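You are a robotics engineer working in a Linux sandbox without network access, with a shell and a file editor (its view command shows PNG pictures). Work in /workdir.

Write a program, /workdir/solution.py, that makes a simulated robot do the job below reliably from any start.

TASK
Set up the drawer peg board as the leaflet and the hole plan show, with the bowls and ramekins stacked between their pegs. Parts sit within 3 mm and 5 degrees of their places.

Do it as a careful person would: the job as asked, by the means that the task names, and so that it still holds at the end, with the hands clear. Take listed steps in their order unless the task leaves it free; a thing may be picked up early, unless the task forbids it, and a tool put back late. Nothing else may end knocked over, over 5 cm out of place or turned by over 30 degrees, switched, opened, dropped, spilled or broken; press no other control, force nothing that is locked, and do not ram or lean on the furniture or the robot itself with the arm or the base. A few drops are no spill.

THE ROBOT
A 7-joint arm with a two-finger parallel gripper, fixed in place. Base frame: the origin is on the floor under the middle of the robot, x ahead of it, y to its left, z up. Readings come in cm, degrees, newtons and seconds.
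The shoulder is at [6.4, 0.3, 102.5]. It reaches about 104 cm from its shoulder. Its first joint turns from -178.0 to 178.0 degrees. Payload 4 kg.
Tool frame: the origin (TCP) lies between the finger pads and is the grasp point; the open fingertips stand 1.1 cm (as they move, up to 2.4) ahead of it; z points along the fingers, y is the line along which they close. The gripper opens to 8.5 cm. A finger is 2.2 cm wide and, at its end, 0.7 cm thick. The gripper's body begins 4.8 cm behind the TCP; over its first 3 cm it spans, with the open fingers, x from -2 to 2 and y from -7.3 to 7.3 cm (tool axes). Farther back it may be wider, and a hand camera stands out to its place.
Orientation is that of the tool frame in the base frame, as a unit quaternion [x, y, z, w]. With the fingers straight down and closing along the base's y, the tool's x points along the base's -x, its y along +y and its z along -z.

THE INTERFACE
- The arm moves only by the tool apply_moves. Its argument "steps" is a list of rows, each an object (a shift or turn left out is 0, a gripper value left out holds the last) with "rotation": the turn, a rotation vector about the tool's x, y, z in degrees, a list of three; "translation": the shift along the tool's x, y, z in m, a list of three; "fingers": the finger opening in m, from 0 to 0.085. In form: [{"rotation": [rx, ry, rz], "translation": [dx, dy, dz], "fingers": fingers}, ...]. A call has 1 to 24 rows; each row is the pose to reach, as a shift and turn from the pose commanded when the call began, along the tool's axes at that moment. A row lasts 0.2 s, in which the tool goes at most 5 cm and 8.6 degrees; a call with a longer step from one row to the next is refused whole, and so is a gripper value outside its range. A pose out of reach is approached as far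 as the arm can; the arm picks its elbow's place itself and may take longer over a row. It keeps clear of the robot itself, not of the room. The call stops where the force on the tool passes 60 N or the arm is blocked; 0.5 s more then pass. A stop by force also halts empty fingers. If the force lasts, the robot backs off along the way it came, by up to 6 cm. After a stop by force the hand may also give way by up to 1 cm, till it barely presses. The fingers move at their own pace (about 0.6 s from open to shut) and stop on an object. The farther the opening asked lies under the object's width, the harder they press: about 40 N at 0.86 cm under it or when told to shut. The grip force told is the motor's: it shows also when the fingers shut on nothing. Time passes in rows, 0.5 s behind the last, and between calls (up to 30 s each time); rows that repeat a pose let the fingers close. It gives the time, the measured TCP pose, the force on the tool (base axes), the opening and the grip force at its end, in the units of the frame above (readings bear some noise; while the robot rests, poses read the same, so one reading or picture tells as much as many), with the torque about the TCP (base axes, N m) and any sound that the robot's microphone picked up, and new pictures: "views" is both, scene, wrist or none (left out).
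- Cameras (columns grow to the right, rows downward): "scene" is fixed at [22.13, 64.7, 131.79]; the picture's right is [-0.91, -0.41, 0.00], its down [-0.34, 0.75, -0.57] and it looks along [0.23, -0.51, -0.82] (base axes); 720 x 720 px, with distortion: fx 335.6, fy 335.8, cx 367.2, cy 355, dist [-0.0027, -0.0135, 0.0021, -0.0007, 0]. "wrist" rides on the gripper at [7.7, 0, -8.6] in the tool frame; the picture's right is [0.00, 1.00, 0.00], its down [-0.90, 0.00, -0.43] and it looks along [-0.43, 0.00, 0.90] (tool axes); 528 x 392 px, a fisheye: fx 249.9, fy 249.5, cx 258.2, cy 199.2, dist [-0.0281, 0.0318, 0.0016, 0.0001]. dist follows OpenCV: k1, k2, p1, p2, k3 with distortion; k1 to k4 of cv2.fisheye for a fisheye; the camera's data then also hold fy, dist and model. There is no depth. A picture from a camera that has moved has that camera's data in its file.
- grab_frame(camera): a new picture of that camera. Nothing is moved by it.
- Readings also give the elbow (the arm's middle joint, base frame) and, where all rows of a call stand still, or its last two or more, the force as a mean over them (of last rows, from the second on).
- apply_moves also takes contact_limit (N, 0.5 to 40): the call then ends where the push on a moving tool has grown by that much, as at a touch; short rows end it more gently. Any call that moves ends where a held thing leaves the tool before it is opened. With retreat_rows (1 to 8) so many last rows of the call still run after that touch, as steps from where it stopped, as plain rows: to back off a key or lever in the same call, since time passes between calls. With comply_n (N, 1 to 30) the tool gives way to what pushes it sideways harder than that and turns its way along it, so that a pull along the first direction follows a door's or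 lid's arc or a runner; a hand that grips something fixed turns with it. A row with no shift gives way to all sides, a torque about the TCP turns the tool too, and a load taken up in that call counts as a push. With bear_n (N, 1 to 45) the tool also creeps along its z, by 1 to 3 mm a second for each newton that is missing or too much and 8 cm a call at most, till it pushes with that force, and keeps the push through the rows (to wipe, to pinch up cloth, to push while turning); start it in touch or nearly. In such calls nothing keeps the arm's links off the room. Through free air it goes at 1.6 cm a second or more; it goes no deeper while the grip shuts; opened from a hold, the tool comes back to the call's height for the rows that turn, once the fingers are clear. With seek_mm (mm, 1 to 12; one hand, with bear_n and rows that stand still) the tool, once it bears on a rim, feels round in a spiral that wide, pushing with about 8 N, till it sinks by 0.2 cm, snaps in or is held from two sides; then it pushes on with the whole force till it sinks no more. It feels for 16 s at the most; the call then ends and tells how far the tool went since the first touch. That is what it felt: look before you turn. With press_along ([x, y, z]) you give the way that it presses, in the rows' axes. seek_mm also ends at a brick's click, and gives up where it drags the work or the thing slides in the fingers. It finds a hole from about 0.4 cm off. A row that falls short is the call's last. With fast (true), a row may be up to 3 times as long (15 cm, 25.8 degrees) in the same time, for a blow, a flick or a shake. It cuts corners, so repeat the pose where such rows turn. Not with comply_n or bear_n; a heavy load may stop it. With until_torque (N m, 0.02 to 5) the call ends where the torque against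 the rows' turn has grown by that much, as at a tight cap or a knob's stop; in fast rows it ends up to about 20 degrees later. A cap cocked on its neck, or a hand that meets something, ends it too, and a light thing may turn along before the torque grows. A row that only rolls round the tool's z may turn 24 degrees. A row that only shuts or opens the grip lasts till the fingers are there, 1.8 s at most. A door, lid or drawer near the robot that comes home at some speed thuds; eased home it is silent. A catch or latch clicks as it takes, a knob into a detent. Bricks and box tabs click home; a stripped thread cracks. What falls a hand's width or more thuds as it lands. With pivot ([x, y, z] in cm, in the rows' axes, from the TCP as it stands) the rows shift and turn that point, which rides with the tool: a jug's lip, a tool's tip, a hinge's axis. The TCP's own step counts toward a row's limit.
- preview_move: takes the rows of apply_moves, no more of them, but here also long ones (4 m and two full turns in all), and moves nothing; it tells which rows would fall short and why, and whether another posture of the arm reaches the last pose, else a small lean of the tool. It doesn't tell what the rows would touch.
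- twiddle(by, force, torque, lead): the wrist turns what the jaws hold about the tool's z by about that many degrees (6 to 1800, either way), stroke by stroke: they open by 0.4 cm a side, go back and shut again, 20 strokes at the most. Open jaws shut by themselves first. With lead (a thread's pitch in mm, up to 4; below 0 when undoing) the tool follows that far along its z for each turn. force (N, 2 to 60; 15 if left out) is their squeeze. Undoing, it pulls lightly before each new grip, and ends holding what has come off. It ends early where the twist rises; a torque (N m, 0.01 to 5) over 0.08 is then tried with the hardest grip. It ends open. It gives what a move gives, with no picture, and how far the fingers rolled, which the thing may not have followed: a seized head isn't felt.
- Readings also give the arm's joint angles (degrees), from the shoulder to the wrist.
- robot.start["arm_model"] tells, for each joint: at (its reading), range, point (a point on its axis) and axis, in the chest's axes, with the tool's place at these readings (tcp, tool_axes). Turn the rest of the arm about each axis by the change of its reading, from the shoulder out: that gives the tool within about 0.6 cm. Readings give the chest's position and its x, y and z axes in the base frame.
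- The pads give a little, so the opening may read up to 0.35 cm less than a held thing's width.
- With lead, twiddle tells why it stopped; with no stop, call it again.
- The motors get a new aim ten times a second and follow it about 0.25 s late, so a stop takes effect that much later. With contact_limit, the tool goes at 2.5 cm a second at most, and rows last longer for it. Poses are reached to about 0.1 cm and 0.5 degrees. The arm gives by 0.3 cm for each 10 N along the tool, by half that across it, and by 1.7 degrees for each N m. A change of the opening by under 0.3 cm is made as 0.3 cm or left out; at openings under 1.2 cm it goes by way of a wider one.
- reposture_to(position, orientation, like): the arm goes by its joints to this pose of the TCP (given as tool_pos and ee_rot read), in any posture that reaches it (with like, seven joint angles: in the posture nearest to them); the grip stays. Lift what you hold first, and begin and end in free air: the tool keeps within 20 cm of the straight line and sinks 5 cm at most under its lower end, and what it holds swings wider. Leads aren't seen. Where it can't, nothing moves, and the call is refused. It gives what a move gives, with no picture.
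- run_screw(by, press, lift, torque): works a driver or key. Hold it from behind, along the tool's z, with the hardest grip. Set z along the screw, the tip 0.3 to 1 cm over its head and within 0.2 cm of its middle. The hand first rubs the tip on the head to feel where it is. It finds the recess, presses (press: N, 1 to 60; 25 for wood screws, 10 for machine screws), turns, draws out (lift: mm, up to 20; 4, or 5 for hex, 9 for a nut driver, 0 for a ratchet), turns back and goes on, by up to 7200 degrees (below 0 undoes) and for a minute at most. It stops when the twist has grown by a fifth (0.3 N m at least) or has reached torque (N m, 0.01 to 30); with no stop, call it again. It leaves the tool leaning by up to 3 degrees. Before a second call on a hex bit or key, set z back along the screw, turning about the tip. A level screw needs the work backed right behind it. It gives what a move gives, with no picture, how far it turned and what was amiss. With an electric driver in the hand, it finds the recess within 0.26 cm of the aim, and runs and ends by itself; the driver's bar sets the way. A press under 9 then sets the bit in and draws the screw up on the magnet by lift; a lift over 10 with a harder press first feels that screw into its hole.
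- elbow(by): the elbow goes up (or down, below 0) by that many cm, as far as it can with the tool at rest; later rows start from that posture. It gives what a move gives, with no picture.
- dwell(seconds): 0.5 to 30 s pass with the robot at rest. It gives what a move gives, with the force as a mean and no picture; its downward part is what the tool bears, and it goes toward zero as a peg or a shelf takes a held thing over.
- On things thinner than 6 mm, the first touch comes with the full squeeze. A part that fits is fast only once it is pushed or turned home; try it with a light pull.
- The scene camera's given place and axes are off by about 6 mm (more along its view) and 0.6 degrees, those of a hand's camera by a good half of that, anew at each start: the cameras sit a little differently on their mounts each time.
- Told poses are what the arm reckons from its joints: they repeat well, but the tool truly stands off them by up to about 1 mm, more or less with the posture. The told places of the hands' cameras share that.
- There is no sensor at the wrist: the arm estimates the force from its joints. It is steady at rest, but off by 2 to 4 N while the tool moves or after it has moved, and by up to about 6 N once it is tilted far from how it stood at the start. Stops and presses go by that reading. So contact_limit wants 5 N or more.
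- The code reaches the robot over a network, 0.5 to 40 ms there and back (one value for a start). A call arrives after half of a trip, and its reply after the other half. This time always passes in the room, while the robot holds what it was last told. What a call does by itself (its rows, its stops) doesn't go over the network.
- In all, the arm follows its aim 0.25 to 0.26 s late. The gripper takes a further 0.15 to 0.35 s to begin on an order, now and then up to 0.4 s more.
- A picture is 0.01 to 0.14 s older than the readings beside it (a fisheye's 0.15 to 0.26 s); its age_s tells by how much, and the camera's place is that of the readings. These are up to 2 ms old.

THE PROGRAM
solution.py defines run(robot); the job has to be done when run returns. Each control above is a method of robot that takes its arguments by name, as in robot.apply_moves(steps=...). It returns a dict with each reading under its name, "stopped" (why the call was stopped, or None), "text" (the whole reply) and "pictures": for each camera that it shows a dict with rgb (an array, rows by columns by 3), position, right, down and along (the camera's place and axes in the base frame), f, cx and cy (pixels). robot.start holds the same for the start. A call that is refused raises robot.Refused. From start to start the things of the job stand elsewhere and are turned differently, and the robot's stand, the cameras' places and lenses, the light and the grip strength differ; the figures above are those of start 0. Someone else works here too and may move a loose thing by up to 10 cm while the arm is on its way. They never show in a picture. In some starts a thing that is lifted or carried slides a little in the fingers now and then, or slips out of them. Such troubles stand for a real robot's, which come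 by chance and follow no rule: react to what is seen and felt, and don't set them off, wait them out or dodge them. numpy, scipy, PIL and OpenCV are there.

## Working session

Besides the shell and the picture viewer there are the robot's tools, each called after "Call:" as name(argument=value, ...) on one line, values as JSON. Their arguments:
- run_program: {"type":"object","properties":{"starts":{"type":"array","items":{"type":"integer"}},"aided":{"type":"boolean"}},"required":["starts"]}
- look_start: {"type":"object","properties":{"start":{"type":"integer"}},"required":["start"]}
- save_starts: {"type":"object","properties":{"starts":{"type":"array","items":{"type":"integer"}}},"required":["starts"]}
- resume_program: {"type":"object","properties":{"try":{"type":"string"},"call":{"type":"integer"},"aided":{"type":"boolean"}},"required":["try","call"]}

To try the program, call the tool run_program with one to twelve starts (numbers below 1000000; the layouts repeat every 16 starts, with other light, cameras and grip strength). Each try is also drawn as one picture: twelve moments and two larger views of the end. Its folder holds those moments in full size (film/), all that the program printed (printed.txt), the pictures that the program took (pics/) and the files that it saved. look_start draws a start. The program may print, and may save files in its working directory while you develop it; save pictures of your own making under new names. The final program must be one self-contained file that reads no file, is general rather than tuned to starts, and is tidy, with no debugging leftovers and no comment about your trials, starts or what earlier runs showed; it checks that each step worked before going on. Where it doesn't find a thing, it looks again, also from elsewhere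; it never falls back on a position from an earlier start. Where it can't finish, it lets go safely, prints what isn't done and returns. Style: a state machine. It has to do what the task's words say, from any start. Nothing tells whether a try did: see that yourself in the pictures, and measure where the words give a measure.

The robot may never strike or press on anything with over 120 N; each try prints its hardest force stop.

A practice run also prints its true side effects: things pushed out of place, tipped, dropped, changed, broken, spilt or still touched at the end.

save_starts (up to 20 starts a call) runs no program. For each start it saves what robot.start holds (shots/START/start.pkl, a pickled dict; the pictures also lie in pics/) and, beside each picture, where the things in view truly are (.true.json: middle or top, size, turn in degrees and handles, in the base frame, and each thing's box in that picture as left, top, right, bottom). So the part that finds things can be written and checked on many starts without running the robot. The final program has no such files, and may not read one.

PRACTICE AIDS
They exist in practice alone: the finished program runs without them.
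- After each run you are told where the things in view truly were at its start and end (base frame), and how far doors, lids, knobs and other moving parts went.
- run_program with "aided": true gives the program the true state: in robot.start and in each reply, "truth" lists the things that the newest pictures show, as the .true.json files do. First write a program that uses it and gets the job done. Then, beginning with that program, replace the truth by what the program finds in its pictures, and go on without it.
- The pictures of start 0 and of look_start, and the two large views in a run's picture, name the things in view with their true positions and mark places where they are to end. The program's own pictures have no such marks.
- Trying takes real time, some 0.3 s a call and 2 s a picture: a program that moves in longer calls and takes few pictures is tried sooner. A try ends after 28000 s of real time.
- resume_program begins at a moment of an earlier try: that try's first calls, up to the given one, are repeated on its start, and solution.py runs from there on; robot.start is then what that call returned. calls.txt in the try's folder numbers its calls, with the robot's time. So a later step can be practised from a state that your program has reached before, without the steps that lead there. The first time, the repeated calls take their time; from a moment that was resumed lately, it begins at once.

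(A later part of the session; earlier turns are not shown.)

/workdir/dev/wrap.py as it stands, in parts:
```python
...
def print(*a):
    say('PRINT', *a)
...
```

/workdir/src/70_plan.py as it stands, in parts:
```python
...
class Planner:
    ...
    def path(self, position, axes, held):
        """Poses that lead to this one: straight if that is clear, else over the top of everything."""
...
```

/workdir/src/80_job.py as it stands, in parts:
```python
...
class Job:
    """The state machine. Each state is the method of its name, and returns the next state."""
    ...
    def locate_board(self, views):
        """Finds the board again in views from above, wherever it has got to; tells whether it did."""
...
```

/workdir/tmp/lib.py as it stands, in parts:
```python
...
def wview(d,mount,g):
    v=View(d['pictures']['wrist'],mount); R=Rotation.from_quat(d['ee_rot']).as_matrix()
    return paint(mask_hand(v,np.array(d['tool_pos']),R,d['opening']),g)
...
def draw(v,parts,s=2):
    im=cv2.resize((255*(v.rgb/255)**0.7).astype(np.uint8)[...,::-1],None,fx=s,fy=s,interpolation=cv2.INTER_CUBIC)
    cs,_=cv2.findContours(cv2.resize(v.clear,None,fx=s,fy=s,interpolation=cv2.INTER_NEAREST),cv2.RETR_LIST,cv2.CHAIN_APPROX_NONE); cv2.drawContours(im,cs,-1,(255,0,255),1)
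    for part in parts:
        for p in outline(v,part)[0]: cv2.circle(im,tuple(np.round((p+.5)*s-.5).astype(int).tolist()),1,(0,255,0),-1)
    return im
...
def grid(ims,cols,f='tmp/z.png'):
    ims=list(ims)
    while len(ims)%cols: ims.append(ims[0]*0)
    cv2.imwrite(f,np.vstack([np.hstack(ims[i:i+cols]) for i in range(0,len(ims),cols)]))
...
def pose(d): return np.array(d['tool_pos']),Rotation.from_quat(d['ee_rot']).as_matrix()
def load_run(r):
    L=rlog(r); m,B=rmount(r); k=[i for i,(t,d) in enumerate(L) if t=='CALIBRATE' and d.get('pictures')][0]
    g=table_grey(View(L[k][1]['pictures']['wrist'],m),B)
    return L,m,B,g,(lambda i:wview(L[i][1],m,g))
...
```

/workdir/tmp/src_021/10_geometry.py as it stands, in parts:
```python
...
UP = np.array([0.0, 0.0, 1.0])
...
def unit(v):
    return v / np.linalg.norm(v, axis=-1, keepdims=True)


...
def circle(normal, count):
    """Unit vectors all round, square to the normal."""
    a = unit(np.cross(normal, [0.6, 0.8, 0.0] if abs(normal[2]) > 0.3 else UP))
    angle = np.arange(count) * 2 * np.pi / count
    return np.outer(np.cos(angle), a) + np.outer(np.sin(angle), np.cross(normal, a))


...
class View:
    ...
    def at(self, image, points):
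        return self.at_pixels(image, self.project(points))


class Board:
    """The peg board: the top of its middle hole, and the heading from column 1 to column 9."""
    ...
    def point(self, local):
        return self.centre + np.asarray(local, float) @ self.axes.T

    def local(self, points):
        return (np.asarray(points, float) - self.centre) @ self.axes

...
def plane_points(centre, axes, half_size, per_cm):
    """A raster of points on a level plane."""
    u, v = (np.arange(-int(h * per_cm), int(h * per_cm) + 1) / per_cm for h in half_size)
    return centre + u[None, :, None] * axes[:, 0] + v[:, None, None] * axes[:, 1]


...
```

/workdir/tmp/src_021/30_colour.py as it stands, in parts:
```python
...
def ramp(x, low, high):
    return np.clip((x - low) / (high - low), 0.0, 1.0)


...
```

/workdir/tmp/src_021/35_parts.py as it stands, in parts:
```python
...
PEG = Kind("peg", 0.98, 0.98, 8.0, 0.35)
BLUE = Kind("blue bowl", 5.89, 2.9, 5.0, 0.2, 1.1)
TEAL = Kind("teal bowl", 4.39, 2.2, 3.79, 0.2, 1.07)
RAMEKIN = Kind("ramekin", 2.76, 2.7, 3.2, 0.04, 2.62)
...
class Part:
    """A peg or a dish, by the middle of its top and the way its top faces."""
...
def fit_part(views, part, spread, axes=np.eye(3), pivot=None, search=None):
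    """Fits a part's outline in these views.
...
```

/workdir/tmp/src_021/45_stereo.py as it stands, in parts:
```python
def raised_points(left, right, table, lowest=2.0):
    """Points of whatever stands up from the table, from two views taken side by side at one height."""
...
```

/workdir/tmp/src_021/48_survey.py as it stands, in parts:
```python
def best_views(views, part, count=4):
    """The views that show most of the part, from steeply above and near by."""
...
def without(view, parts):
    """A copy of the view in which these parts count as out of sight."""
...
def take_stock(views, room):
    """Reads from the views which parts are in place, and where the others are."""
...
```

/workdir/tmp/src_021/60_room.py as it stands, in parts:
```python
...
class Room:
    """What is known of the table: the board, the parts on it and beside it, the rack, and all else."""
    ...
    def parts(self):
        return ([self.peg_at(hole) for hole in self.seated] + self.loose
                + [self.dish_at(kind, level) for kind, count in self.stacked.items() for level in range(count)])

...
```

```bash
cd /workdir && cat dev/drop.py dev/wrap.py tmp/lib.py; cat tmp/lg.sh; ls -la runs/029_start11 runs/029_start0 runs/029_start14 | grep -v "^total"; grep -n "miss depth" runs/029_start11/printed.txt | head -20
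```

```text
MOST_SETBACKS = 200
DROP = {PEG: 0.55}
class Arm(Arm):
    slip = None
    def send(self, poses, **options):
        if self.slip is None or len(poses) < 8:
            return super().send(poses, **options)
        k, self.slip = int(self.slip * (len(poses) - 3)), None
        rows = self.rows(poses[:k + 3])
        for row in rows[k:]: row['fingers'] = min(0.085, self.opening / 100 + 0.02)
        self.note(self.robot.apply_moves(steps=rows)); self.aim, self.aim_axes = self.position, self.axes
        self.grip(0.0)
        self.halt('DROPPED')
class Job(Job):
    def carry(self):
        if not hasattr(self, 'rng'):
            self.rng = np.random.default_rng(int(self.robot.start['pictures']['scene']['rgb'].sum()) + SEED); self.drops = Counter()
        self.arm.slip = None
        if self.rng.random() < DROP.get(self.held.kind, 0) and not self.drops[self.slot] and not self.room.on_board(self.part) and self.part.lean < 10:
            self.drops[self.slot] += 1; self.arm.slip = self.rng.uniform(0.1, 1.0)
        try: return super().carry()
        finally: self.arm.slip = None
    def survey(self):
        n = len(self.robot.log); state = super().survey(); seen = {}
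        for _, d in self.robot.log[n:]:
            for t in d.get('truth', []):
                if t.get('tilt', 0) > 8 and 'board' not in t['name'] and any(w in t['name'] for w in ('peg', 'bowl', 'ramekin')):
                    seen[tuple(np.round(t['centre']))] = t
        for t in seen.values(): say('   TRUE', t['name'].split()[-1], np.round(self.room.board.local(t['centre']), 1), 'tilt', t['tilt'])
        return state
    def choose(self):
        if PEG in DROP and len(self.room.seated) == 12: return State.PARK
        return super().choose()
    def setback(self, state):
        self.setbacks += 1
        if state is State.SURVEY or self.robot.tag == 'EXAMINE': say('   setback', self.robot.tag, len(self.robot.log) - 1)
        return state if self.setbacks <= MOST_SETBACKS else State.GIVE_UP
SEED = 0


import pickle, time, traceback, builtins
np.set_printoptions(precision=2, suppress=True, linewidth=220)
MODEL = {'at': [124.56, -43.19, 82.32, 88.13, 43.07, 96.49, 141.13], 'range': [[-175.0, 175.0], [-126.0, 126.0], [-175.0, 175.0], [2.0, 145.0], [-175.0, 175.0], [-117.0, 117.0], [-175.0, 175.0]], 'point': [[6.0, 0.0, -12.84], [6.44, 0.3, 0.0], [15.14, -11.19, 15.34], [22.97, -22.72, 31.11], [38.76, -9.39, 33.94], [46.93, -2.77, 35.16], [46.96, -2.73, 18.42]], 'axis': [[0.0, 0.0, 1.0], [-0.8235, -0.5673, 0.0], [-0.3883, 0.5636, -0.7291], [-0.52, 0.5192, 0.6783], [-0.7731, -0.6237, -0.1152], [-0.6279, 0.7783, -0.0002], [-0.0019, -0.0013, 1.0]], 'slides': [False, False, False, False, False, False, False], 'tcp': [46.98, -2.71, 4.21], 'tool_axes': [[-1.0, -0.0005, -0.0019], [-0.0005, 1.0, 0.0013], [0.0019, 0.0013, -1.0]]}
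LOG = []
def dbg(*a):
    LOG.append(' '.join(str(round(x, 2)) if isinstance(x, float) else str(x) for x in a))
def say(*a):
    dbg(*a); builtins.print(LOG[-1][:200])
def print(*a):
    say('PRINT', *a)
class Logged:
    def __init__(s, robot):
        s.robot = robot; s.start = dict(robot.start); s.start.setdefault('arm_model', MODEL); s.start.setdefault('pictures', {}); s.Refused = robot.Refused; s.log = [('start', robot.start)]; s.tag = ''
    def __getattr__(s, name):
        f = getattr(s.robot, name)
        def call(**kw):
            try:
                d = f(**kw)
            except s.Refused as e:
                dbg('  REFUSED', name, str(e)); raise
            s.log.append((s.tag, d))
            if 'tool_pos' in d:
                dbg(f"  [{len(s.log)-1}] {name[:6]} n={len(kw.get('steps', []))} t={d['clock']} p={d['tool_pos']} F={d['wrist_force']} op={d['opening']} q={[round(q) for q in d['joint angles']]}",
                      'PIC' if d.get('pictures') else '', d['stopped'] or '',
                      [l for l in d['text'].split('\n') if l.split(':')[0] not in KNOWN] or '')
            else:
                dbg(f"  [{len(s.log)-1}] {name}", {k: v for k, v in d.items() if k not in ('pictures', 'truth')})
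            return d
        return call
KNOWN = {'clock','tool_pos','ee_rot','wrist_force','mean force','ft_torque','opening','grasp_force','joint angles','elbow',"joints allow a turn about the tool's z of",'chest position','chest axes',''}
_run = run
def run(robot):
    r = Logged(robot)
    try:
        _run(r)
    except Exception:
        say(traceback.format_exc()[-190:]); dbg(traceback.format_exc())
    finally:
        open('log.txt', 'w').write('\n'.join(LOG) + '\n')
        pickle.dump(r.log, open('log.pkl', 'wb'))
def truth_near(reply, part):
    T = [t for t in reply.get('truth', []) if part.kind.name.split()[0] in t['name'] and 'board' not in t['name']]
    mid = part.middle - 0.5 * part.up * (part.kind is PEG) + (0.1 * part.up if part.kind is not PEG else 0)
    T = sorted(T, key=lambda t: np.linalg.norm(t['centre'] - mid))[:1]
    return [f"truth-mine {np.array(t['centre']) - mid} tilt {t['tilt']}" for t in T if np.linalg.norm(t['centre'] - mid) < 3]
import glob,pickle,json,time
for _f in sorted(glob.glob('/workdir/src/*.py')): exec(compile(open(_f).read(),_f,'exec'))
np.set_printoptions(precision=2, suppress=True, linewidth=180)
def shot(s): return pickle.load(open(f'/workdir/shots/{s}/start.pkl','rb'))
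def truth(s): return json.load(open(f'/workdir/shots/{s}/pics/000_scene.true.json'))['things']
def true_board(s):
    b=truth(s)[0]; B=Board(b['centre'][:2]+[75.5],b['yaw']); return Board(B.point([0,.25,0]),B.yaw)
def rlog(r): return pickle.load(open(glob.glob(f'/workdir/runs/{r}*/log.pkl')[0],'rb'))
def calib(shots,board):
    obs=[]
    for pic in shots:
        v=View(pic); b=find_board(v,board.centre,30)[0]; i,uv=measure_holes(v,b); obs.append((v,i,uv))
    def f(x):
        b=Board(board.centre+x[6:9],board.yaw+x[9]); out=[]
        for v,i,uv in obs:
            v.set_mount(x[:6]); out.append((v.project(b.point(DOTS[i]))-uv).ravel())
        return np.concatenate(out)
    r=least_squares(f,np.zeros(10),loss='soft_l1',f_scale=0.3)
    print('cal',np.degrees(r.x[:3]),r.x[3:],np.sqrt((r.fun**2).mean()),[len(o[1]) for o in obs])
    return r.x[:6],Board(board.centre+r.x[6:9],board.yaw+r.x[9])
def wview(d,mount,g):
    v=View(d['pictures']['wrist'],mount); R=Rotation.from_quat(d['ee_rot']).as_matrix()
    return paint(mask_hand(v,np.array(d['tool_pos']),R,d['opening']),g)
import re
def dbg(*a): pass
say=print
def rmount(r):
    t=[l for l in open(glob.glob(f'/workdir/runs/{r}*/log.txt')[0]) if l.startswith('MOUNT')][-1]
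    m,c,y=[json.loads(x) for x in re.findall(r'\[.*?\]',t)]
    return np.array(m),Board(c,y[0])

def draw(v,parts,s=2):
    im=cv2.resize((255*(v.rgb/255)**0.7).astype(np.uint8)[...,::-1],None,fx=s,fy=s,interpolation=cv2.INTER_CUBIC)
    cs,_=cv2.findContours(cv2.resize(v.clear,None,fx=s,fy=s,interpolation=cv2.INTER_NEAREST),cv2.RETR_LIST,cv2.CHAIN_APPROX_NONE); cv2.drawContours(im,cs,-1,(255,0,255),1)
    for part in parts:
        for p in outline(v,part)[0]: cv2.circle(im,tuple(np.round((p+.5)*s-.5).astype(int).tolist()),1,(0,255,0),-1)
    return im
def crop(v,parts,pt,r=60,s=3):
    im=cv2.copyMakeBorder(draw(v,parts,s),r*s,r*s,r*s,r*s,cv2.BORDER_CONSTANT); x,y=np.clip(np.round(v.project(pt)).astype(int),0,[527,391])*s
    return im[y:y+2*r*s,x:x+2*r*s].copy()
def grid(ims,cols,f='tmp/z.png'):
    ims=list(ims)
    while len(ims)%cols: ims.append(ims[0]*0)
    cv2.imwrite(f,np.vstack([np.hstack(ims[i:i+cols]) for i in range(0,len(ims),cols)]))
def oldcal(r):
    L=rlog(r); s=int(r.split('start')[1]); pics=[d['pictures']['wrist'] for t,d in L if t=='cal' and d.get('pictures')]
    m,B=calib(pics,true_board(s)); return L,m,B,table_grey(View(pics[0],m),B)
def pose(d): return np.array(d['tool_pos']),Rotation.from_quat(d['ee_rot']).as_matrix()
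def load_run(r):
    L=rlog(r); m,B=rmount(r); k=[i for i,(t,d) in enumerate(L) if t=='CALIBRATE' and d.get('pictures')][0]
    g=table_grey(View(L[k][1]['pictures']['wrist'],m),B)
    return L,m,B,g,(lambda i:wview(L[i][1],m,g))
def mkjob(s):
    d=pickle.load(open('/workdir/tmp/rooms.pkl','rb'))[s]
    class Rb: start=d['start']; log=[0]; tag=''
    j=Job(Rb); room=j.room=Room(Board(d['c'],d['y'])); K={k.name:k for k in (PEG,BLUE,TEAL,RAMEKIN)}
    room.loose=[Part(K[n],t) for n,t in d['loose']]; room.note_rack([p for p in room.loose if p.kind is PEG])
    room.clutter=None if d['clutter'] is None else cKDTree(d['clutter']); room.on_table=np.array([p.top[:2] for p in room.loose])
    j.planner=Planner(j.arm,room,d['cam']); return j
#!/bin/bash
# usage: lg.sh RUN from to
awk -v a="$2" -v b="$3" '{ if (match($0,/^  \[[0-9]+\]/)) { n=substr($0,RSTART+3,RLENGTH-4)+0 } if (n>=a && n<=b) print }' /workdir/runs/$1*/log.txt | grep -v "every row is in reach" | grep -v "peg near" | sed -e "s/(Kind(name='\([a-z ]*\)'[^)]*)/(\1/" -e 's/apply_ //' | cut -c1-${4:-200}
runs/029_start0:
drwxr-xr-x  4 agent agent      4096 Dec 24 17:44 .
drwxr-xr-x 62 agent agent      4096 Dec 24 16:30 ..
-rw-r--r--  1 agent agent     31333 Jan  1  1970 calls.txt
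drwxr-xr-x  2 agent agent      4096 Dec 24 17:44 film
-rw-r--r--  1 agent agent   1259463 Jan  1  1970 film.png
-rw-r--r--  1 agent agent 333930639 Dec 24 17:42 log.pkl
-rw-r--r--  1 agent agent    236955 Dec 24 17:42 log.txt
drwxr-xr-x  2 agent agent     36864 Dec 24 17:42 pics
-rw-r--r--  1 agent agent      4814 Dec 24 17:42 printed.txt
-rw-r--r--  1 agent agent    104317 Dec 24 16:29 solution.py

runs/029_start11:
drwxr-xr-x  4 agent agent      4096 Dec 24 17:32 .
drwxr-xr-x 62 agent agent      4096 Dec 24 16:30 ..
-rw-r--r--  1 agent agent     25516 Jan  1  1970 calls.txt
drwxr-xr-x  2 agent agent      4096 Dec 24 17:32 film
-rw-r--r--  1 agent agent   1331641 Jan  1  1970 film.png
-rw-r--r--  1 agent agent 264886809 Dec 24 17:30 log.pkl
-rw-r--r--  1 agent agent    195764 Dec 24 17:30 log.txt
drwxr-xr-x  2 agent agent     36864 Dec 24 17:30 pics
-rw-r--r--  1 agent agent      3873 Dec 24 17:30 printed.txt
-rw-r--r--  1 agent agent    104317 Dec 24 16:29 solution.py

runs/029_start14:
drwxr-xr-x  4 agent agent      4096 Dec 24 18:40 .
drwxr-xr-x 62 agent agent      4096 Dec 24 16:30 ..
-rw-r--r--  1 agent agent     57942 Jan  1  1970 calls.txt
drwxr-xr-x  2 agent agent      4096 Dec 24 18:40 film
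-rw-r--r--  1 agent agent   1251824 Jan  1  1970 film.png
-rw-r--r--  1 agent agent 672567933 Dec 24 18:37 log.pkl
-rw-r--r--  1 agent agent    436572 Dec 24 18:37 log.txt
drwxr-xr-x  2 agent agent     69632 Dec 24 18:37 pics
-rw-r--r--  1 agent agent     10611 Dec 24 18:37 printed.txt
-rw-r--r--  1 agent agent    104317 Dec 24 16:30 solution.py
20:   miss depth 0.05
21:   miss depth 0.08
22:   miss depth 0.11
29:   miss depth 0.07
30:   miss depth 0.12
31:   miss depth 0.15
32:   miss depth 0.19
33:   miss depth 0.18
34:   miss depth 0.2
35:   miss depth 0.21
36:   miss depth 0.24
37:   miss depth 0.22
46:   miss depth -0.06
53:   miss depth -0.02
54:   miss depth 0.02
55:   miss depth 0.05
```

```bash
cd /workdir && grep -n "insert from\|load \|examined\|## GRASP\|DROP" runs/029_start11/log.txt | awk -F: '$1>0' | sed -n '/depth 0\.[012]/,+0p' | head; grep -n "miss depth" runs/029_start11/log.txt | head -3
```

```text
643:   insert from [ 0.02 -0.02  0.33] depth 0.05 False
653:   insert from [-0.    0.    0.38] depth 0.08 False
663:   insert from [-0.02 -0.02  0.41] depth 0.11 False
854:   insert from [ 0.02 -0.01  0.44] depth 0.07 False
864:   insert from [-0.02  0.02  0.37] depth 0.12 False
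877:   insert from [0.02 0.04 0.37] depth 0.15 False
890:   insert from [-0.09  0.07  0.38] depth 0.19 False
900:   insert from [ 0.1  -0.13  0.41] depth 0.18 False
910:   insert from [-0.06 -0.08  0.37] depth 0.2 False
920:   insert from [0.1  0.07 0.37] depth 0.21 False
644:   miss depth 0.05
654:   miss depth 0.08
664:   miss depth 0.11
```

```bash
cd /workdir && cat runs/029_start11/printed.txt | cut -c1-150 | sed -n 1,60p; sed -n 836,940p runs/029_start11/log.txt | grep "load\|insert from\|examined\|found\|board" | cut -c1-260
```

```text
survey: seated 0 stacked [0, 0, 0] loose PPPPPPPPPPPPBBTTTRRR
   halted: DROPPED
survey: seated 0 stacked [0, 0, 0] loose PPPPPPPPPPPBBTTTRRp
   TRUE peg [-11.4  -9.    1. ] tilt 90
   examined [-10.95  -8.98   0.96] 89 178 0.97 ['truth-mine [ 0.01 -0.    0.06] tilt 90']
   halted: DROPPED
survey: seated 1 stacked [0, 0, 0] loose PPPPPPPPPPBBTTTRRRp
   TRUE peg [-20.9   2.2  -0.5] tilt 90
   examined [-21.     2.65  -0.46] 91 -76 0.97 ['truth-mine [ 0.04  0.01 -0.02] tilt 90']
   relay to [ 5.   -0.    0.98]
   examined [ 5.05 -0.48  1.03] 89 8 0.91 ['truth-mine [-0.  0.  0.] tilt 90']
   halted: DROPPED
survey: seated 3 stacked [0, 0, 0] loose PPPPPPPPPBBTTTRRR
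   halted: DROPPED
survey: seated 3 stacked [0, 0, 0] loose PPPPPPPPBBTTTRRRp
   TRUE peg [ 3.2 -8.4  1. ] tilt 90
   examined [ 3.49 -7.98  0.98] 90 -136 1.0 ['truth-mine [ 0.04 -0.09  0.01] tilt 90']
   relay to [ 7.5  -0.    0.98]
   examined [ 7.47 -0.26  0.95] 90 166 1.0 ['truth-mine [0.02 0.   0.04] tilt 90']
   miss depth 0.05
   miss depth 0.08
   miss depth 0.11
   halted: DROPPED
survey: seated 4 stacked [0, 0, 0] loose PPPPPPPBBTTTRRp
   TRUE peg [-6.  -3.6  1. ] tilt 90
   examined [-6.58 -3.58  0.98] 91 -2 0.98 ['truth-mine [ 0.06 -0.05  0.04] tilt 90']
   relay to [ 7.5  -0.    0.98]
   examined [7.46 0.09 1.01] 88 166 0.95 ['truth-mine [ 0.08 -0.08  0.04] tilt 90']
   miss depth 0.07
   miss depth 0.12
   miss depth 0.15
   miss depth 0.19
   miss depth 0.18
   miss depth 0.2
   miss depth 0.21
   miss depth 0.24
   miss depth 0.22
   relay to [ 7.5  -0.    0.98]
   setback RELEASE 475
survey: seated 4 stacked [0, 0, 0] loose PPPPPPPBBTTTRRRp
   TRUE peg [7.2 0.2 1. ] tilt 90
   examined [ 7.49 -0.2   0.99] 90 124 0.98 ['truth-mine [ 0.   -0.04  0.04] tilt 90']
   halted: DROPPED
survey: seated 6 stacked [0, 0, 0] loose PPPPPPBBTTTRRR
   TRUE peg [ 6.6 -0.7  1.1] tilt 90
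   miss depth -0.06
   halted: DROPPED
survey: seated 7 stacked [0, 0, 0] loose PPPPBBTTTRRRp
   TRUE peg [ 2.2 -1.4  1. ] tilt 90
   examined [ 2.15 -0.92  0.97] 90 -81 1.0 ['truth-mine [0.   0.01 0.04] tilt 90']
   relay to [ 35.   -10.    -0.52]
   examined [ 35.37 -10.    -0.41] 91 101 0.98 ['truth-mine [ 0.03 -0.05 -0.09] tilt 90']
   miss depth -0.02
   miss depth 0.02
   miss depth 0.05
   halted: DROPPED
survey: seated 10 stacked [0, 0, 0] loose PPBBTTTRR
   halted: DROPPED
survey: seated 10 stacked [0, 0, 0] loose PBBTTTRRRp
   TRUE peg [20.2  0.3 -0.4] tilt 90
   board 19 24 [-0.02 -0.03  0.04] 0.05 0.07
   load [ 0.01 -0.   -0.02] [-0.81 -0.71  0.63] [[1.   0.35 1.  ]] top [46.78 54.83 95.26] lean 1.18 ['truth-mine [ 0.01 -0.02  0.04] tilt 2']
   board 21 25 [ 0.   -0.    0.01] 0.01 0.11
   load [-0.   -0.01  0.  ] [-0.39  0.18  0.29] [[1.   0.58 0.92]] top [46.77 54.87 87.67] lean 0.53 ['truth-mine [ 0.05 -0.04  0.03] tilt 3']
   insert from [ 0.02 -0.01  0.44] depth 0.07 False
   board 20 25 [-0.  0. -0.] -0.04 0.1
   load [-0.01 -0.01  0.03] [ 0.07  1.23 -0.1 ] [[1.   0.5  0.92]] top [46.73 54.93 87.7 ] lean 1.4 ['truth-mine [ 0.1  -0.04 -0.  ] tilt 4']
   insert from [-0.02  0.02  0.37] depth 0.12 False
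   board 20 25 [-0.   -0.01 -0.  ] 0.02 0.1
   load [-0.02  0.08  0.04] [ 0.61  1.49 -0.53] [[1.   0.05 1.  ]] top [46.63 54.83 87.67] lean 1.68 ['truth-mine [ 0.15 -0.08  0.13] tilt 5']
   board 20 24 [0.01 0.01 0.01] 0.03 0.12
   load [ 0.   -0.   -0.01] [ 0.28 -0.36 -0.23] [[1.   0.05 0.85]] top [46.67 54.81 87.7 ] lean 0.43 ['truth-mine [ 0.11 -0.04  0.1 ] tilt 3']
   insert from [0.02 0.04 0.37] depth 0.15 False
   board 20 24 [-0.01  0.   -0.02] -0.02 0.09
   load [-0.02  0.03  0.05] [ 0.19  1.64 -0.17] [[0.91 0.32 0.77]] top [46.73 54.89 87.66] lean 1.5 ['truth-mine [ 0.08 -0.11  0.14] tilt 5']
   board 20 23 [0.03 0.   0.01] 0.0 0.09
   load [ 0.    0.02 -0.  ] [ 0.22 -0.02 -0.19] [[0.95 0.32 0.75]] top [46.74 54.86 87.69] lean 0.43 ['truth-mine [ 0.13 -0.07  0.11] tilt 4']
   insert from [-0.09  0.07  0.38] depth 0.19 False
   board 20 23 [-0.03  0.01  0.  ] -0.01 0.09
   load [-0.01 -0.04  0.03] [-0.41  1.13  0.37] [[0.95 0.4  0.92]] top [46.74 54.94 87.72] lean 1.41 ['truth-mine [ 0.13 -0.13  0.18] tilt 6']
   insert from [ 0.1  -0.13  0.41] depth 0.18 False
   board 20 23 [ 0.01 -0.03 -0.04] -0.03 0.1
   load [-0.01  0.05  0.03] [ 0.29  0.88 -0.27] [[1.   0.25 0.79]] top [46.7  54.82 87.69] lean 1.28 ['truth-mine [ 0.12 -0.06  0.21] tilt 6']
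   insert from [-0.06 -0.08  0.37] depth 0.2 False
   board 20 23 [-0.    0.    0.04] 0.04 0.1
   load [-0.    0.02  0.01] [-0.13  0.27  0.12] [[1.   0.3  0.77]] top [46.7  54.79 87.71] lean 0.26 ['truth-mine [ 0.18 -0.09  0.19] tilt 6']
   insert from [0.1  0.07 0.37] depth 0.21 False
   board 20 23 [ 0.01  0.   -0.  ] 0.0 0.1
   load [-0.   -0.01  0.01] [ 0.02  0.43 -0.02] [[1.   0.25 0.57]] top [46.74 54.81 87.69] lean 0.55 ['truth-mine [ 0.22 -0.08  0.21] tilt 6']
   insert from [-0.16  0.23  0.38] depth 0.24 False
   board 20 24 [-0.03  0.01 -0.02] -0.02 0.11
   load [-0.   -0.01  0.01] [ 0.07  0.37 -0.06] [[0.91 0.25 0.5 ]] top [46.7  54.8  87.72] lean 0.17 ['truth-mine [ 0.2  -0.09  0.18] tilt 6']
   insert from [ 0.18 -0.18  0.38] depth 0.22 False
```

```bash
cd /workdir && cat > tmp/t60.py <<'E'
exec(open('/workdir/tmp/lib.py').read())
L,m,B,g,V=load_run('029_start11')
ims=[]
for i in range(425,475):
    t,d=L[i]
    if t=='INSERT' and d.get('pictures'):
        p,R=pose(d); T=min([x for x in d['truth'] if 'peg' in x['name'] and 'board' not in x['name']],key=lambda x:np.linalg.norm(x['centre']-p))
        if not ims: print(T)
        v=V(i); ims.append(draw(v,[],2)[:,150:900]); print(i,(T['centre']-p)@R, T['tilt'],T['yaw'])
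grid([ims[0],ims[-1]],2)
E
python3 tmp/t60.py
```

```text
{'name': 'drawer peg', 'centre': [46.9, 54.7, 83.3], 'size': [2.0, 2.0, 9.0], 'yaw': 57.0, 'tilt': 5, 'foot_top_z': [78.7, 87.9]}
427 [1.34 0.03 3.87] 5 57.0
428 [1.29 0.01 3.94] 3 57.0
433 [1.38 0.08 3.84] 5 55.0
434 [1.39 0.02 3.86] 4 55.0
439 [1.44 0.06 3.75] 6 54.0
444 [1.41 0.05 3.75] 6 54.0
449 [1.48 0.05 3.72] 6 53.0
454 [ 1.5  -0.    3.68] 6 53.0
459 [1.52 0.   3.7 ] 6 52.0
```

View /workdir/tmp/z.png

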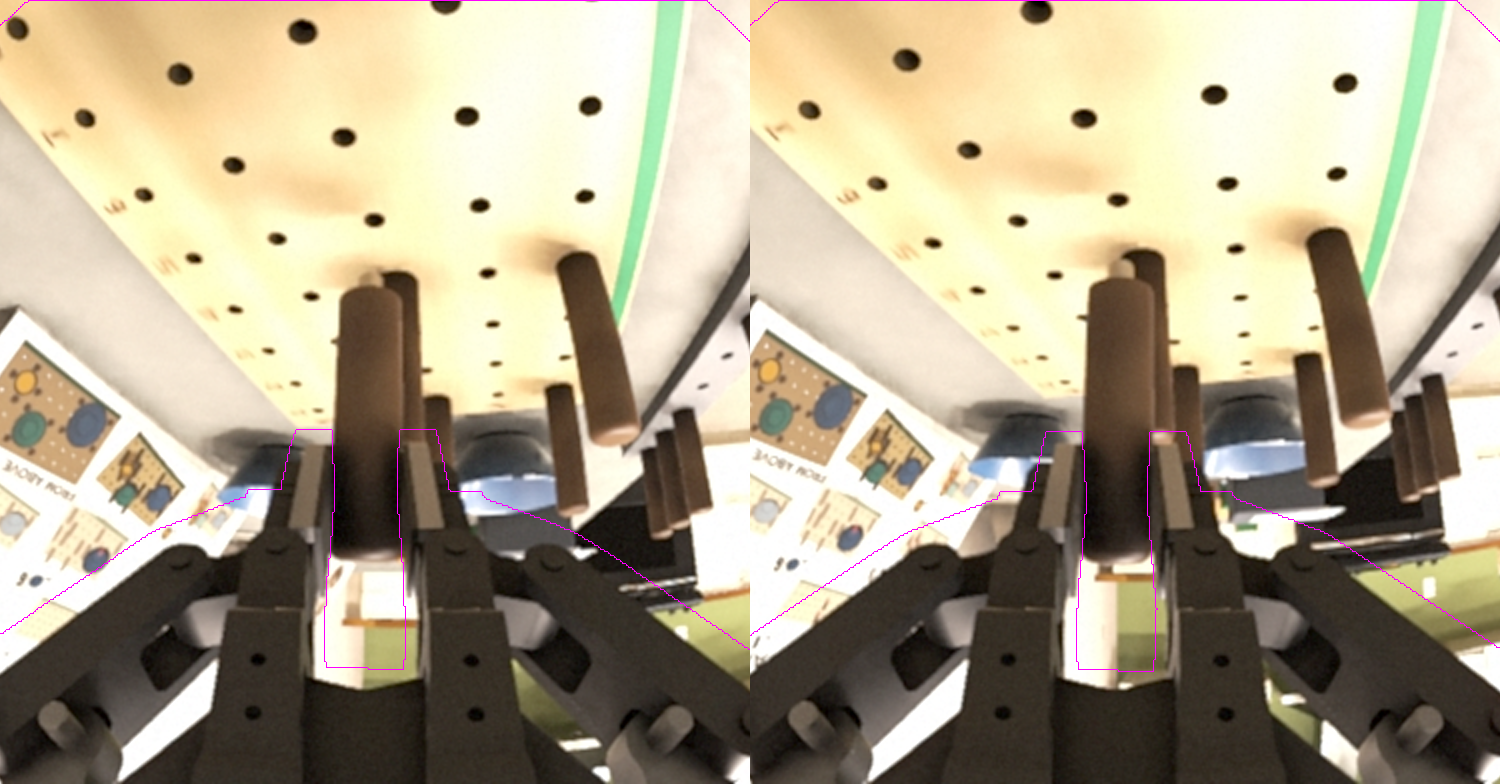

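```bash
cd /workdir && cat > tmp/t61.py <<'E'
exec(open('/workdir/tmp/lib.py').read())
out=[]
for r in ('029_start11','029_start0','029_start5'):
    L,m,B,g,V=load_run(r)
    for i,(t,d) in enumerate(L):
        if t=='INSERT' and d.get('pictures'):
            p,R=pose(d)
            if R[2,2]<-0.85: continue
            T=min([x for x in d['truth'] if 'peg' in x['name'] and 'board' not in x['name']],key=lambda x:np.linalg.norm(x['centre']-p))
            if np.linalg.norm(T['centre']-p)>6: continue
            out.append((r,i,{k:d[k] for k in ('pictures','tool_pos','ee_rot','opening')},m,g,T))
    del L,V
pickle.dump(out,open('tmp/slanted.pkl','wb')); print(len(out))
E
python3 tmp/t61.py; cat > tmp/t62.py <<'E'
exec(open('/workdir/tmp/lib.py').read())
for r,i,d,m,g,T in pickle.load(open('tmp/slanted.pkl','rb')):
    v=wview(d,m,g); p,R=pose(d)
    up=UP@R; up=R@unit(up*[1,0,1]); c=np.array(T['centre'],float)
    load=Part(PEG,c+4.5*up,up)
    frame=np.column_stack([np.cross(R[:,1],-up),R[:,1],-up])
    s=''
    for spread in ((0,0.1,0.3,1,3,0),(0.1,0.1,0.3,1,3,0)):
        f=fit_part([v],load,spread,frame,load.top-1.6*up,0.4)
        s+=f" {(f.middle-0.5*f.up-c)@frame} lean {f.lean:.1f} {f.shares[0]}"
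    print(r[4:],i,round(np.degrees(np.arccos(-R[2,2]))),T['tilt'],s)
E
python3 tmp/t62.py | awk 'NR%2==1' | head -40
```

```text
42
start11 91 33 2  [-0.01 -0.03 -0.03] lean 0.2 [1.   1.   0.92] [-0.02 -0.03 -0.02] lean 0.1 [1.   1.   0.92]
start11 304 38 3  [ 0.01  0.01 -0.04] lean 0.3 [1.   0.68 0.92] [ 0.01  0.02 -0.03] lean 0.4 [1.   0.7  0.92]
start11 314 38 4  [ 0.03 -0.05 -0.04] lean 0.7 [1.   0.79 0.92] [ 0.03 -0.04 -0.04] lean 0.8 [1.   0.84 0.92]
start11 417 37 3  [ 0.19  0.05 -0.31] lean 3.7 [1.   0.76 1.  ] [ 0.19  0.05 -0.31] lean 3.7 [1.   0.76 1.  ]
start11 427 39 5  [ 0.06  0.08 -0.04] lean 1.7 [1. 1. 1.] [ 0.04  0.08 -0.04] lean 2.0 [1. 1. 1.]
start11 433 40 5  [ 0.09  0.01 -0.06] lean 1.9 [1. 1. 1.] [ 0.08  0.01 -0.06] lean 2.1 [1. 1. 1.]
start11 439 41 6  [ 0.1   0.02 -0.06] lean 2.2 [1. 1. 1.] [ 0.1   0.03 -0.06] lean 1.9 [1. 1. 1.]
start11 449 43 6  [ 0.1   0.08 -0.07] lean 2.1 [1.   0.8  0.92] [ 0.1   0.06 -0.08] lean 2.8 [1.   0.86 1.  ]
start11 459 44 6  [ 0.3   0.1  -0.32] lean 5.9 [1.  0.7 1. ] [ 0.35  0.09 -0.32] lean 4.7 [1.   0.85 1.  ]
start11 683 54 1  [-0.03  0.01 -0.06] lean 0.6 [1.   0.85 1.  ] [-0.05  0.02 -0.07] lean 0.2 [1.   0.85 1.  ]
start11 694 53 3  [-0.02  0.08 -0.03] lean 0.6 [1.  0.8 1. ] [-0.05  0.08 -0.03] lean 1.0 [1.  0.8 1. ]
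start0 123 32 2  [ 0.01  0.03 -0.15] lean 0.4 [0.95 0.95 0.86] [-0.03  0.03 -0.14] lean 0.8 [0.95 1.   0.86]
start0 203 79 6  [ 0.2   0.04 -0.04] lean 3.9 [0.71 0.77 0.7 ] [ 0.09  0.04 -0.11] lean 4.9 [0.74 0.86 0.9 ]
start0 205 72 1  [-0.03  0.06 -0.19] lean 0.6 [0.6 1.  1. ] [ 0.05  0.04 -0.13] lean 1.2 [0.58 1.   0.6 ]
start0 211 64 9  [-0.2   0.05 -0.06] lean 3.9 [0.9  0.23 0.44] [-0.09  0.04  0.03] lean 5.4 [0.9  0.18 0.78]
start0 269 33 2  [ 0.01  0.02 -0.1 ] lean 0.5 [1.   1.   0.77] [-0.01  0.02 -0.1 ] lean 0.6 [1.   1.   0.77]
start0 478 38 2  [ 0.1  -0.03 -0.19] lean 2.0 [1.   0.45 1.  ] [ 0.11 -0.02 -0.19] lean 1.7 [1.   0.5  0.92]
start0 662 39 1  [ 0.04  0.02 -0.  ] lean 0.7 [1.   1.   0.83] [0.02 0.02 0.  ] lean 0.9 [1.   1.   0.83]
start0 848 54 1  [ 0.02 -0.05 -0.01] lean 0.3 [1.   1.   0.92] [ 0.01 -0.05 -0.01] lean 0.5 [1.   1.   0.92]
start5 146 33 2  [-0.07  0.02  0.16] lean 1.6 [0.55 0.68 0.71] [-0.06  0.03  0.16] lean 1.7 [0.5  0.68 0.71]
start5 362 34 1  [ 0.1  -0.01 -0.15] lean 2.0 [0.82 0.5  0.86] [ 0.08 -0.02 -0.1 ] lean 1.3 [0.77 0.55 1.  ]
```

```bash
cd /workdir && cat tmp/t56.py | head -30; ls runs/029_start7/pics | head -5; cat runs/029_start7/pics/$(ls runs/029_start7/pics | grep json | sed -n 10p) | head -c 700; echo; for r in 029_start0 029_start5 029_start7 029_start11 029_start14 028_start2 027_start210 026_start2 024_start2 023_start2 021_start219 021_start210; do echo $r $(grep -c "^survey" runs/$r/printed.txt) $(grep -c "DROPPED" runs/$r/printed.txt) $(du -sh runs/$r/log.pkl | cut -f1); done; free -m
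```

```text
exec(open('tmp/lib.py').read())
import resource
from PIL import Image
L,m,B,g,V=load_run('018_start3')
d=[d for t,d in L if t=='SURVEY' and d.get('pictures')][0]; p,a=pose(d); v=View(d['pictures']['wrist'])
off=(v.told_place-p)@a; rel=a.T@v.told_axes
fs=sorted(glob.glob('runs/029_start3/pics/*_wrist.png'))
def load(f):
    c=json.load(open(f[:-3]+'json')); c['rgb']=np.array(Image.open(f).convert('RGB')); v=View(c,m)
    a=v.told_axes@rel.T; return paint(mask_hand(v,v.told_place-a@off,a,8.5),g)
print([f[-13:-10] for f in fs[:24]],[f[-13:-10] for f in fs[-20:]])
del L
room=Room(B); views=[load(f) for f in fs[-18:]]
t=time.time(); take_stock(views[:12],room); print(time.time()-t,room.seated,len(room.loose),resource.getrusage(0).ru_maxrss/1e3)
def dbg(*a): print(*a)
t=time.time(); r=fallen_pegs(views,room); print(time.time()-t,len(r),resource.getrusage(0).ru_maxrss/1e3)
000_scene.json
000_scene.png
000_wrist.json
000_wrist.png
002_scene.json
{"position": [21.36, 70.64, 108.37], "right": [0.9783, -0.2071, -0.0021], "down": [-0.199, -0.9429, 0.2671], "along": [-0.0573, -0.2609, -0.9637], "f": 249.9, "cx": 258.2, "cy": 199.2, "fy": 249.5, "dist": [-0.0281, 0.0318, 0.0016, 0.0001], "model": "fisheye", "age_s": 0.247}
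029_start0 22 9 319M
029_start5 5 4 109M
029_start7 131 8 1.5G
029_start11 17 9 253M
029_start14 46 5 642M
028_start2 0 0 40K
027_start210 0 0 44K
026_start2 0 0 36K
024_start2 0 0 64K
023_start2 0 0 48K
021_start219 5 0 117M
021_start210 7 0 100M
               total        used        free      shared  buff/cache   available
Mem:            3984         347        3046          13         825        3636
Swap:              0           0           0
```

```bash
cd /workdir && mkdir -p data && cat > tmp/t63.py <<'E'
import sys
exec(open('/workdir/tmp/lib.py').read())
r=sys.argv[1]
L,m,B,g,V=load_run(r)
def pack(d):
    p=dict(d['pictures']['wrist']); p['rgb']=cv2.imencode('.png',p['rgb'])[1]
    return dict(pic=p,tool_pos=d['tool_pos'],ee_rot=d['ee_rot'],opening=d['opening'])
groups=[];prev=None
for i,(t,d) in enumerate(L):
    if t in('SURVEY','EXAMINE'):
        if t!=prev or (t=='SURVEY' and len(groups[-1]['shots'])>=12 and d.get('pictures') and len(groups[-1]['shots']) in (12,18) and False): groups.append(dict(tag=t,call=i,shots=[],truth={}))
        if d.get('pictures'):
            groups[-1]['shots'].append(i)
            for x in d.get('truth',[]): groups[-1]['truth'][(x['name'],*np.round(x['centre']))]=x
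    prev=t
out=[];seen=Counter()
for k,G in enumerate(groups):
    T=list(G['truth'].values())
    lying=[x for x in T if x['name']=='drawer peg' and x['tilt']>20]
    key=(G['tag'],tuple(sorted(tuple(np.round(x['centre'])) for x in lying)))
    seen[key]+=1
    if k==0 or (lying or not T) and seen[key]<=(1 if T else 3):
        sh=G['shots'][:12 if k==0 else 36]
        out.append(dict(tag=G['tag'],call=G['call'],truth=T,shots=[pack(L[i][1]) for i in sh]))
        print(r[4:],G['tag'][0],G['call'],len(G['shots']),[(np.round(B.local(x['centre']),1).tolist(),x['tilt']) for x in lying])
pickle.dump(dict(m=m,c=B.centre,y=B.yaw,g=g,groups=out),open(f'data/{r}.pkl','wb'))
E
for r in 029_start0 029_start5 029_start11 029_start14 029_start7 021_start219 021_start210; do python3 tmp/t63.py $r | grep " S "; done; du -sh data
```

```text
start0 S 13 12 []
start0 S 43 18 [([-16.6, -5.7, 1.0], 90)]
start0 S 154 18 [([-13.4, -12.9, 0.4], 74)]
start0 S 219 18 [([-23.4, -3.8, -0.5], 90), ([-13.0, -5.9, 1.0], 90)]
start0 S 305 18 [([-23.4, -3.8, -0.5], 90), ([-6.2, -13.5, 0.3], 75)]
start0 S 408 18 [([-23.4, -3.8, -0.5], 90), ([8.3, -15.9, 0.3], 102)]
start0 S 497 18 [([-23.4, -3.8, -0.5], 90), ([-1.1, 14.8, -0.5], 90)]
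start0 S 589 18 [([-23.4, -3.8, -0.5], 90), ([15.0, -3.9, 1.0], 90)]
start0 S 681 18 [([-23.4, -3.8, -0.5], 90), ([11.8, -7.1, 1.0], 90)]
start0 S 775 18 [([-6.0, -15.9, -0.5], 90), ([-23.4, -3.8, -0.5], 90)]
start0 S 868 30 [([-23.4, -3.8, -0.5], 90)]
start0 S 1079 18 [([16.1, -8.5, 1.0], 90), ([-23.4, -3.8, -0.5], 90)]
start5 S 12 12 []
start5 S 74 18 [([-4.0, -15.6, 0.9], 90)]
start5 S 216 18 [([4.1, 3.4, 1.0], 90)]
start5 S 288 18 [([2.8, 18.5, -0.5], 90)]
start5 S 397 18 [([-0.5, -15.6, 0.9], 90)]
start11 S 12 12 []
start11 S 42 18 [([-11.4, -9.0, 1.0], 90)]
start11 S 110 18 [([-20.9, 2.2, -0.5], 90)]
start11 S 234 18 [([3.2, -8.4, 1.0], 90)]
start11 S 338 18 [([-6.0, -3.6, 1.0], 90)]
start11 S 476 18 [([7.2, 0.2, 1.0], 90)]
start11 S 612 18 [([2.2, -1.4, 1.0], 90)]
start11 S 765 18 [([20.1, 0.4, -0.5], 90)]
start11 S 860 18 [([19.4, 0.6, -0.5], 90)]
start14 S 12 12 []
start14 S 42 18 [([-16.7, -5.2, 0.9], 90)]
start14 S 143 18 [([-7.0, -4.9, 0.9], 90)]
start14 S 287 18 [([3.2, 9.5, 0.9], 90)]
start14 S 359 18 [([14.9, -12.4, -0.6], 90)]
start14 S 532 18 [([15.0, -12.1, -0.6], 90)]
start14 S 704 18 [([15.0, -11.3, -0.6], 90)]
start14 S 748 18 [([15.1, -10.8, -0.6], 90)]
start14 S 1333 18 [([15.2, -9.8, -0.6], 90)]
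start14 S 1420 18 [([15.2, -9.7, -0.6], 90)]
start14 S 2006 18 [([12.0, -2.2, 0.9], 90)]
start14 S 2097 18 [([21.2, 5.2, 0.2], 101)]
start219 S 13 12 []
start219 S 109 12 []
start219 S 292 12 []
start210 S 12 12 []
start210 S 89 12 []
start210 S 239 12 []
247M	dataTraceback (most recent call last):
  File "/workdir/tmp/t63.py", line 4, in <module>
    L,m,B,g,V=load_run(r)
              ~~~~~~~~^^^
  File "<string>", line 50, in load_run
  File "<string>", line 8, in rlog
EOFError: Ran out of input
```

```bash
cd /workdir && cat >> tmp/lib.py <<'E'
def unpack(s,D):
    p=dict(s['pic']); p['rgb']=cv2.imdecode(p['rgb'],1)
    return wview(dict(s,pictures=dict(wrist=p)),D['m'],D['g'])
def surveys(r):
    D=pickle.load(open(f'/workdir/data/{r}.pkl','rb'))
    for G in D['groups']:
        if G['tag']=='SURVEY': yield D,G
def stocked(r,D,G):
    import os
    f=f"/workdir/data/room_{r}_{G['call']}.pkl"; views=[unpack(s,D) for s in G['shots'][:18]]
    K={k.name:k for k in (PEG,BLUE,TEAL,RAMEKIN)}
    if not os.path.exists(f):
        j=Job.__new__(Job); j.room=room=Room(Board(D['c'],D['y'])); j.mount=D['m']
        j.locate_board(best_views(views[:12],Part(BLUE,room.board.centre))); take_stock(views[:12],room)
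        pairs=[(2,3),(4,5),(6,7),(8,9)] ; 
        P=[(a,a+1) for a in range(11) if abs(np.linalg.norm(views[a].place-views[a+1].place)-5)<0.3]
        raised=np.concatenate([raised_points(views[a],views[b],room.table) for a,b in P])
        pickle.dump(dict(c=room.board.centre,y=room.board.yaw,seated=room.seated,stacked={k.name:n for k,n in room.stacked.items()},loose=[(p.kind.name,p.top,p.up) for p in room.loose],raised=raised),open(f,'wb'))
    S=pickle.load(open(f,'rb')); room=Room(Board(S['c'],S['y'])); room.seated=S['seated']; room.stacked={K[k]:n for k,n in S['stacked'].items()}; room.loose=[Part(K[n],t,u) for n,t,u in S['loose']]
    return views,room,S['raised']
E
cat > tmp/t64.py <<'E'
import sys
exec(open('/workdir/tmp/lib.py').read())
for r in sys.argv[1:]:
    for D,G in surveys(r):
        t=time.time(); views,room,raised=stocked(r,D,G)
        T=Counter((x['name'].split()[-2 if 'bowl' in x['name'] else -1],x['tilt']>20) for x in G['truth'])
        print(r[4:],G['call'],len(room.seated),''.join(p.kind.name[0] for p in room.loose),'standing',T['peg',False],'mine',sum(p.kind is PEG for p in room.parts()),round(time.time()-t))
E
(python3 tmp/t64.py 029_start0 029_start5 021_start219 > tmp/o1.txt 2>&1 &); python3 tmp/t64.py 029_start11 029_start14 021_start210; sleep 5; cat tmp/o1.txt
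```

```text
start11 12 0 ppppppppppppbbtttrrr standing 12 mine 12 15
start11 42 0 pppppppppppbbtttrr standing 11 mine 11 17
start11 110 1 ppppppppppbbtttrrr standing 11 mine 11 15
start11 234 3 ppppppppbbtttrrr standing 11 mine 11 17
start11 338 4 pppppppbbtttrr standing 11 mine 11 17
start11 476 4 pppppppbbtttrrr standing 11 mine 11 15
start11 612 8 ppppbbtttrrr standing 11 mine 12 14
start11 765 10 pbbtttrrr standing 11 mine 11 16
start11 860 11 bbtttrr standing 11 mine 11 21
start14 12 0 ppppppppppppbbtttrrr standing 12 mine 12 13
start14 42 0 pppppppppppbbtttrrr standing 11 mine 11 13
start14 143 3 ppppppppbbtttrrr standing 11 mine 11 17
start14 287 7 ppppbbtttrrr standing 11 mine 11 19
start14 359 7 ppppbbtttrrr standing 11 mine 11 18
start14 532 7 ppppbbtttrrr standing 11 mine 11 19
start14 704 7 ppppbbtttrrr standing 11 mine 11 20
start14 748 7 ppppbbtttrrr standing 11 mine 11 19
start14 1333 8 pppbbtttrrr standing 11 mine 11 17
start14 1420 8 pppbbtttrrr standing 11 mine 11 19
start14 2006 10 pbbtttrrr standing 11 mine 11 18
start14 2097 11 bbtttrrr standing 11 mine 11 17
start210 12 0 ppppppppppppbbtttrrr standing 0 mine 12 16
start210 89 3 ppppppppbbtttrrr standing 0 mine 11 14
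start210 239 10 bbtttrrr standing 0 mine 10 16
start0 13 0 ppppppppppppbbtttrrr standing 12 mine 12 17
start0 43 0 pppppppppppbbtttrrr standing 11 mine 11 14
start0 154 0 pppppppppppbbtttrrr standing 11 mine 11 17
start0 219 0 ppppppppppbbtttrrr standing 10 mine 10 15
start0 305 2 pppppppppbbtttrrr standing 10 mine 11 16
start0 408 5 pppppbbtttrrr standing 10 mine 10 15
start0 497 6 ppppbbtttrrr standing 10 mine 10 17
start0 589 7 pppbbtttrrr standing 10 mine 10 18
start0 681 8 ppbbtttrrr standing 10 mine 10 18
start0 775 9 pbbtttrrr standing 10 mine 10 14
start0 868 11 bbtttrrr standing 11 mine 11 18
start0 1079 10 bbtttrrr standing 10 mine 10 16
start5 12 0 ppppppppppppbbtttrrr standing 12 mine 12 19
start5 74 2 pppppppppbbtttrrr standing 11 mine 11 16
start5 216 6 pppppbbtttrrr standing 11 mine 11 18
start5 288 7 ppppbbtttrrr standing 11 mine 11 19
start5 397 9 ppbbtttrrr standing 11 mine 11 18
start219 13 0 ppppppppppppbbtttrrr standing 0 mine 12 17
start219 109 4 pppppppbbtttrrr standing 0 mine 11 17
start219 292 12 bbtttrrr standing 0 mine 12 10
```

```bash
cd /workdir && cat > tmp/t65.py <<'E'
import sys
exec(open('/workdir/tmp/lib.py').read())
def brown_map(views,points):
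    masks,seen=map(np.array,zip(*(v.at(v.mask['peg'],points) for v in views)))
    steep=np.array([unit(v.place-points)[...,2] for v in views])
    w=seen*ramp(steep,0.45,0.8)
    return ((masks*w).sum(0)/np.maximum(w.sum(0),1e-3)).astype(np.float32),w.sum(0)
ims=[]
for r,calls in (('029_start0',(154,305,497)),('029_start14',(359,2097)),('029_start11',(860,))):
    for D,G in surveys(r):
        if G['call'] not in calls: continue
        views,room,raised=stocked(r,D,G)
        views=[without(v,room.parts()) for v in views]
        pts=plane_points(room.board.point([0,-2,0.25]),room.board.axes,(50,26),3)
        b,w=brown_map(views,pts)
        im=np.dstack([b,b,b])*255; im[w<1.5]=(120,0,0)
        im=cv2.resize(im.astype(np.uint8),None,fx=2.5,fy=2.5)
        for x in G['truth']:
            if x['name']=='drawer peg' and x['tilt']>20:
                l=room.board.local(x['centre']); cv2.circle(im,(int((l[0]+50)*7.5),int((l[1]+28)*7.5)),40,(0,255,0),1)
        ims.append(im[::-1])
grid(ims,2)
E
python3 tmp/t65.py
```

```text
(no output)
```

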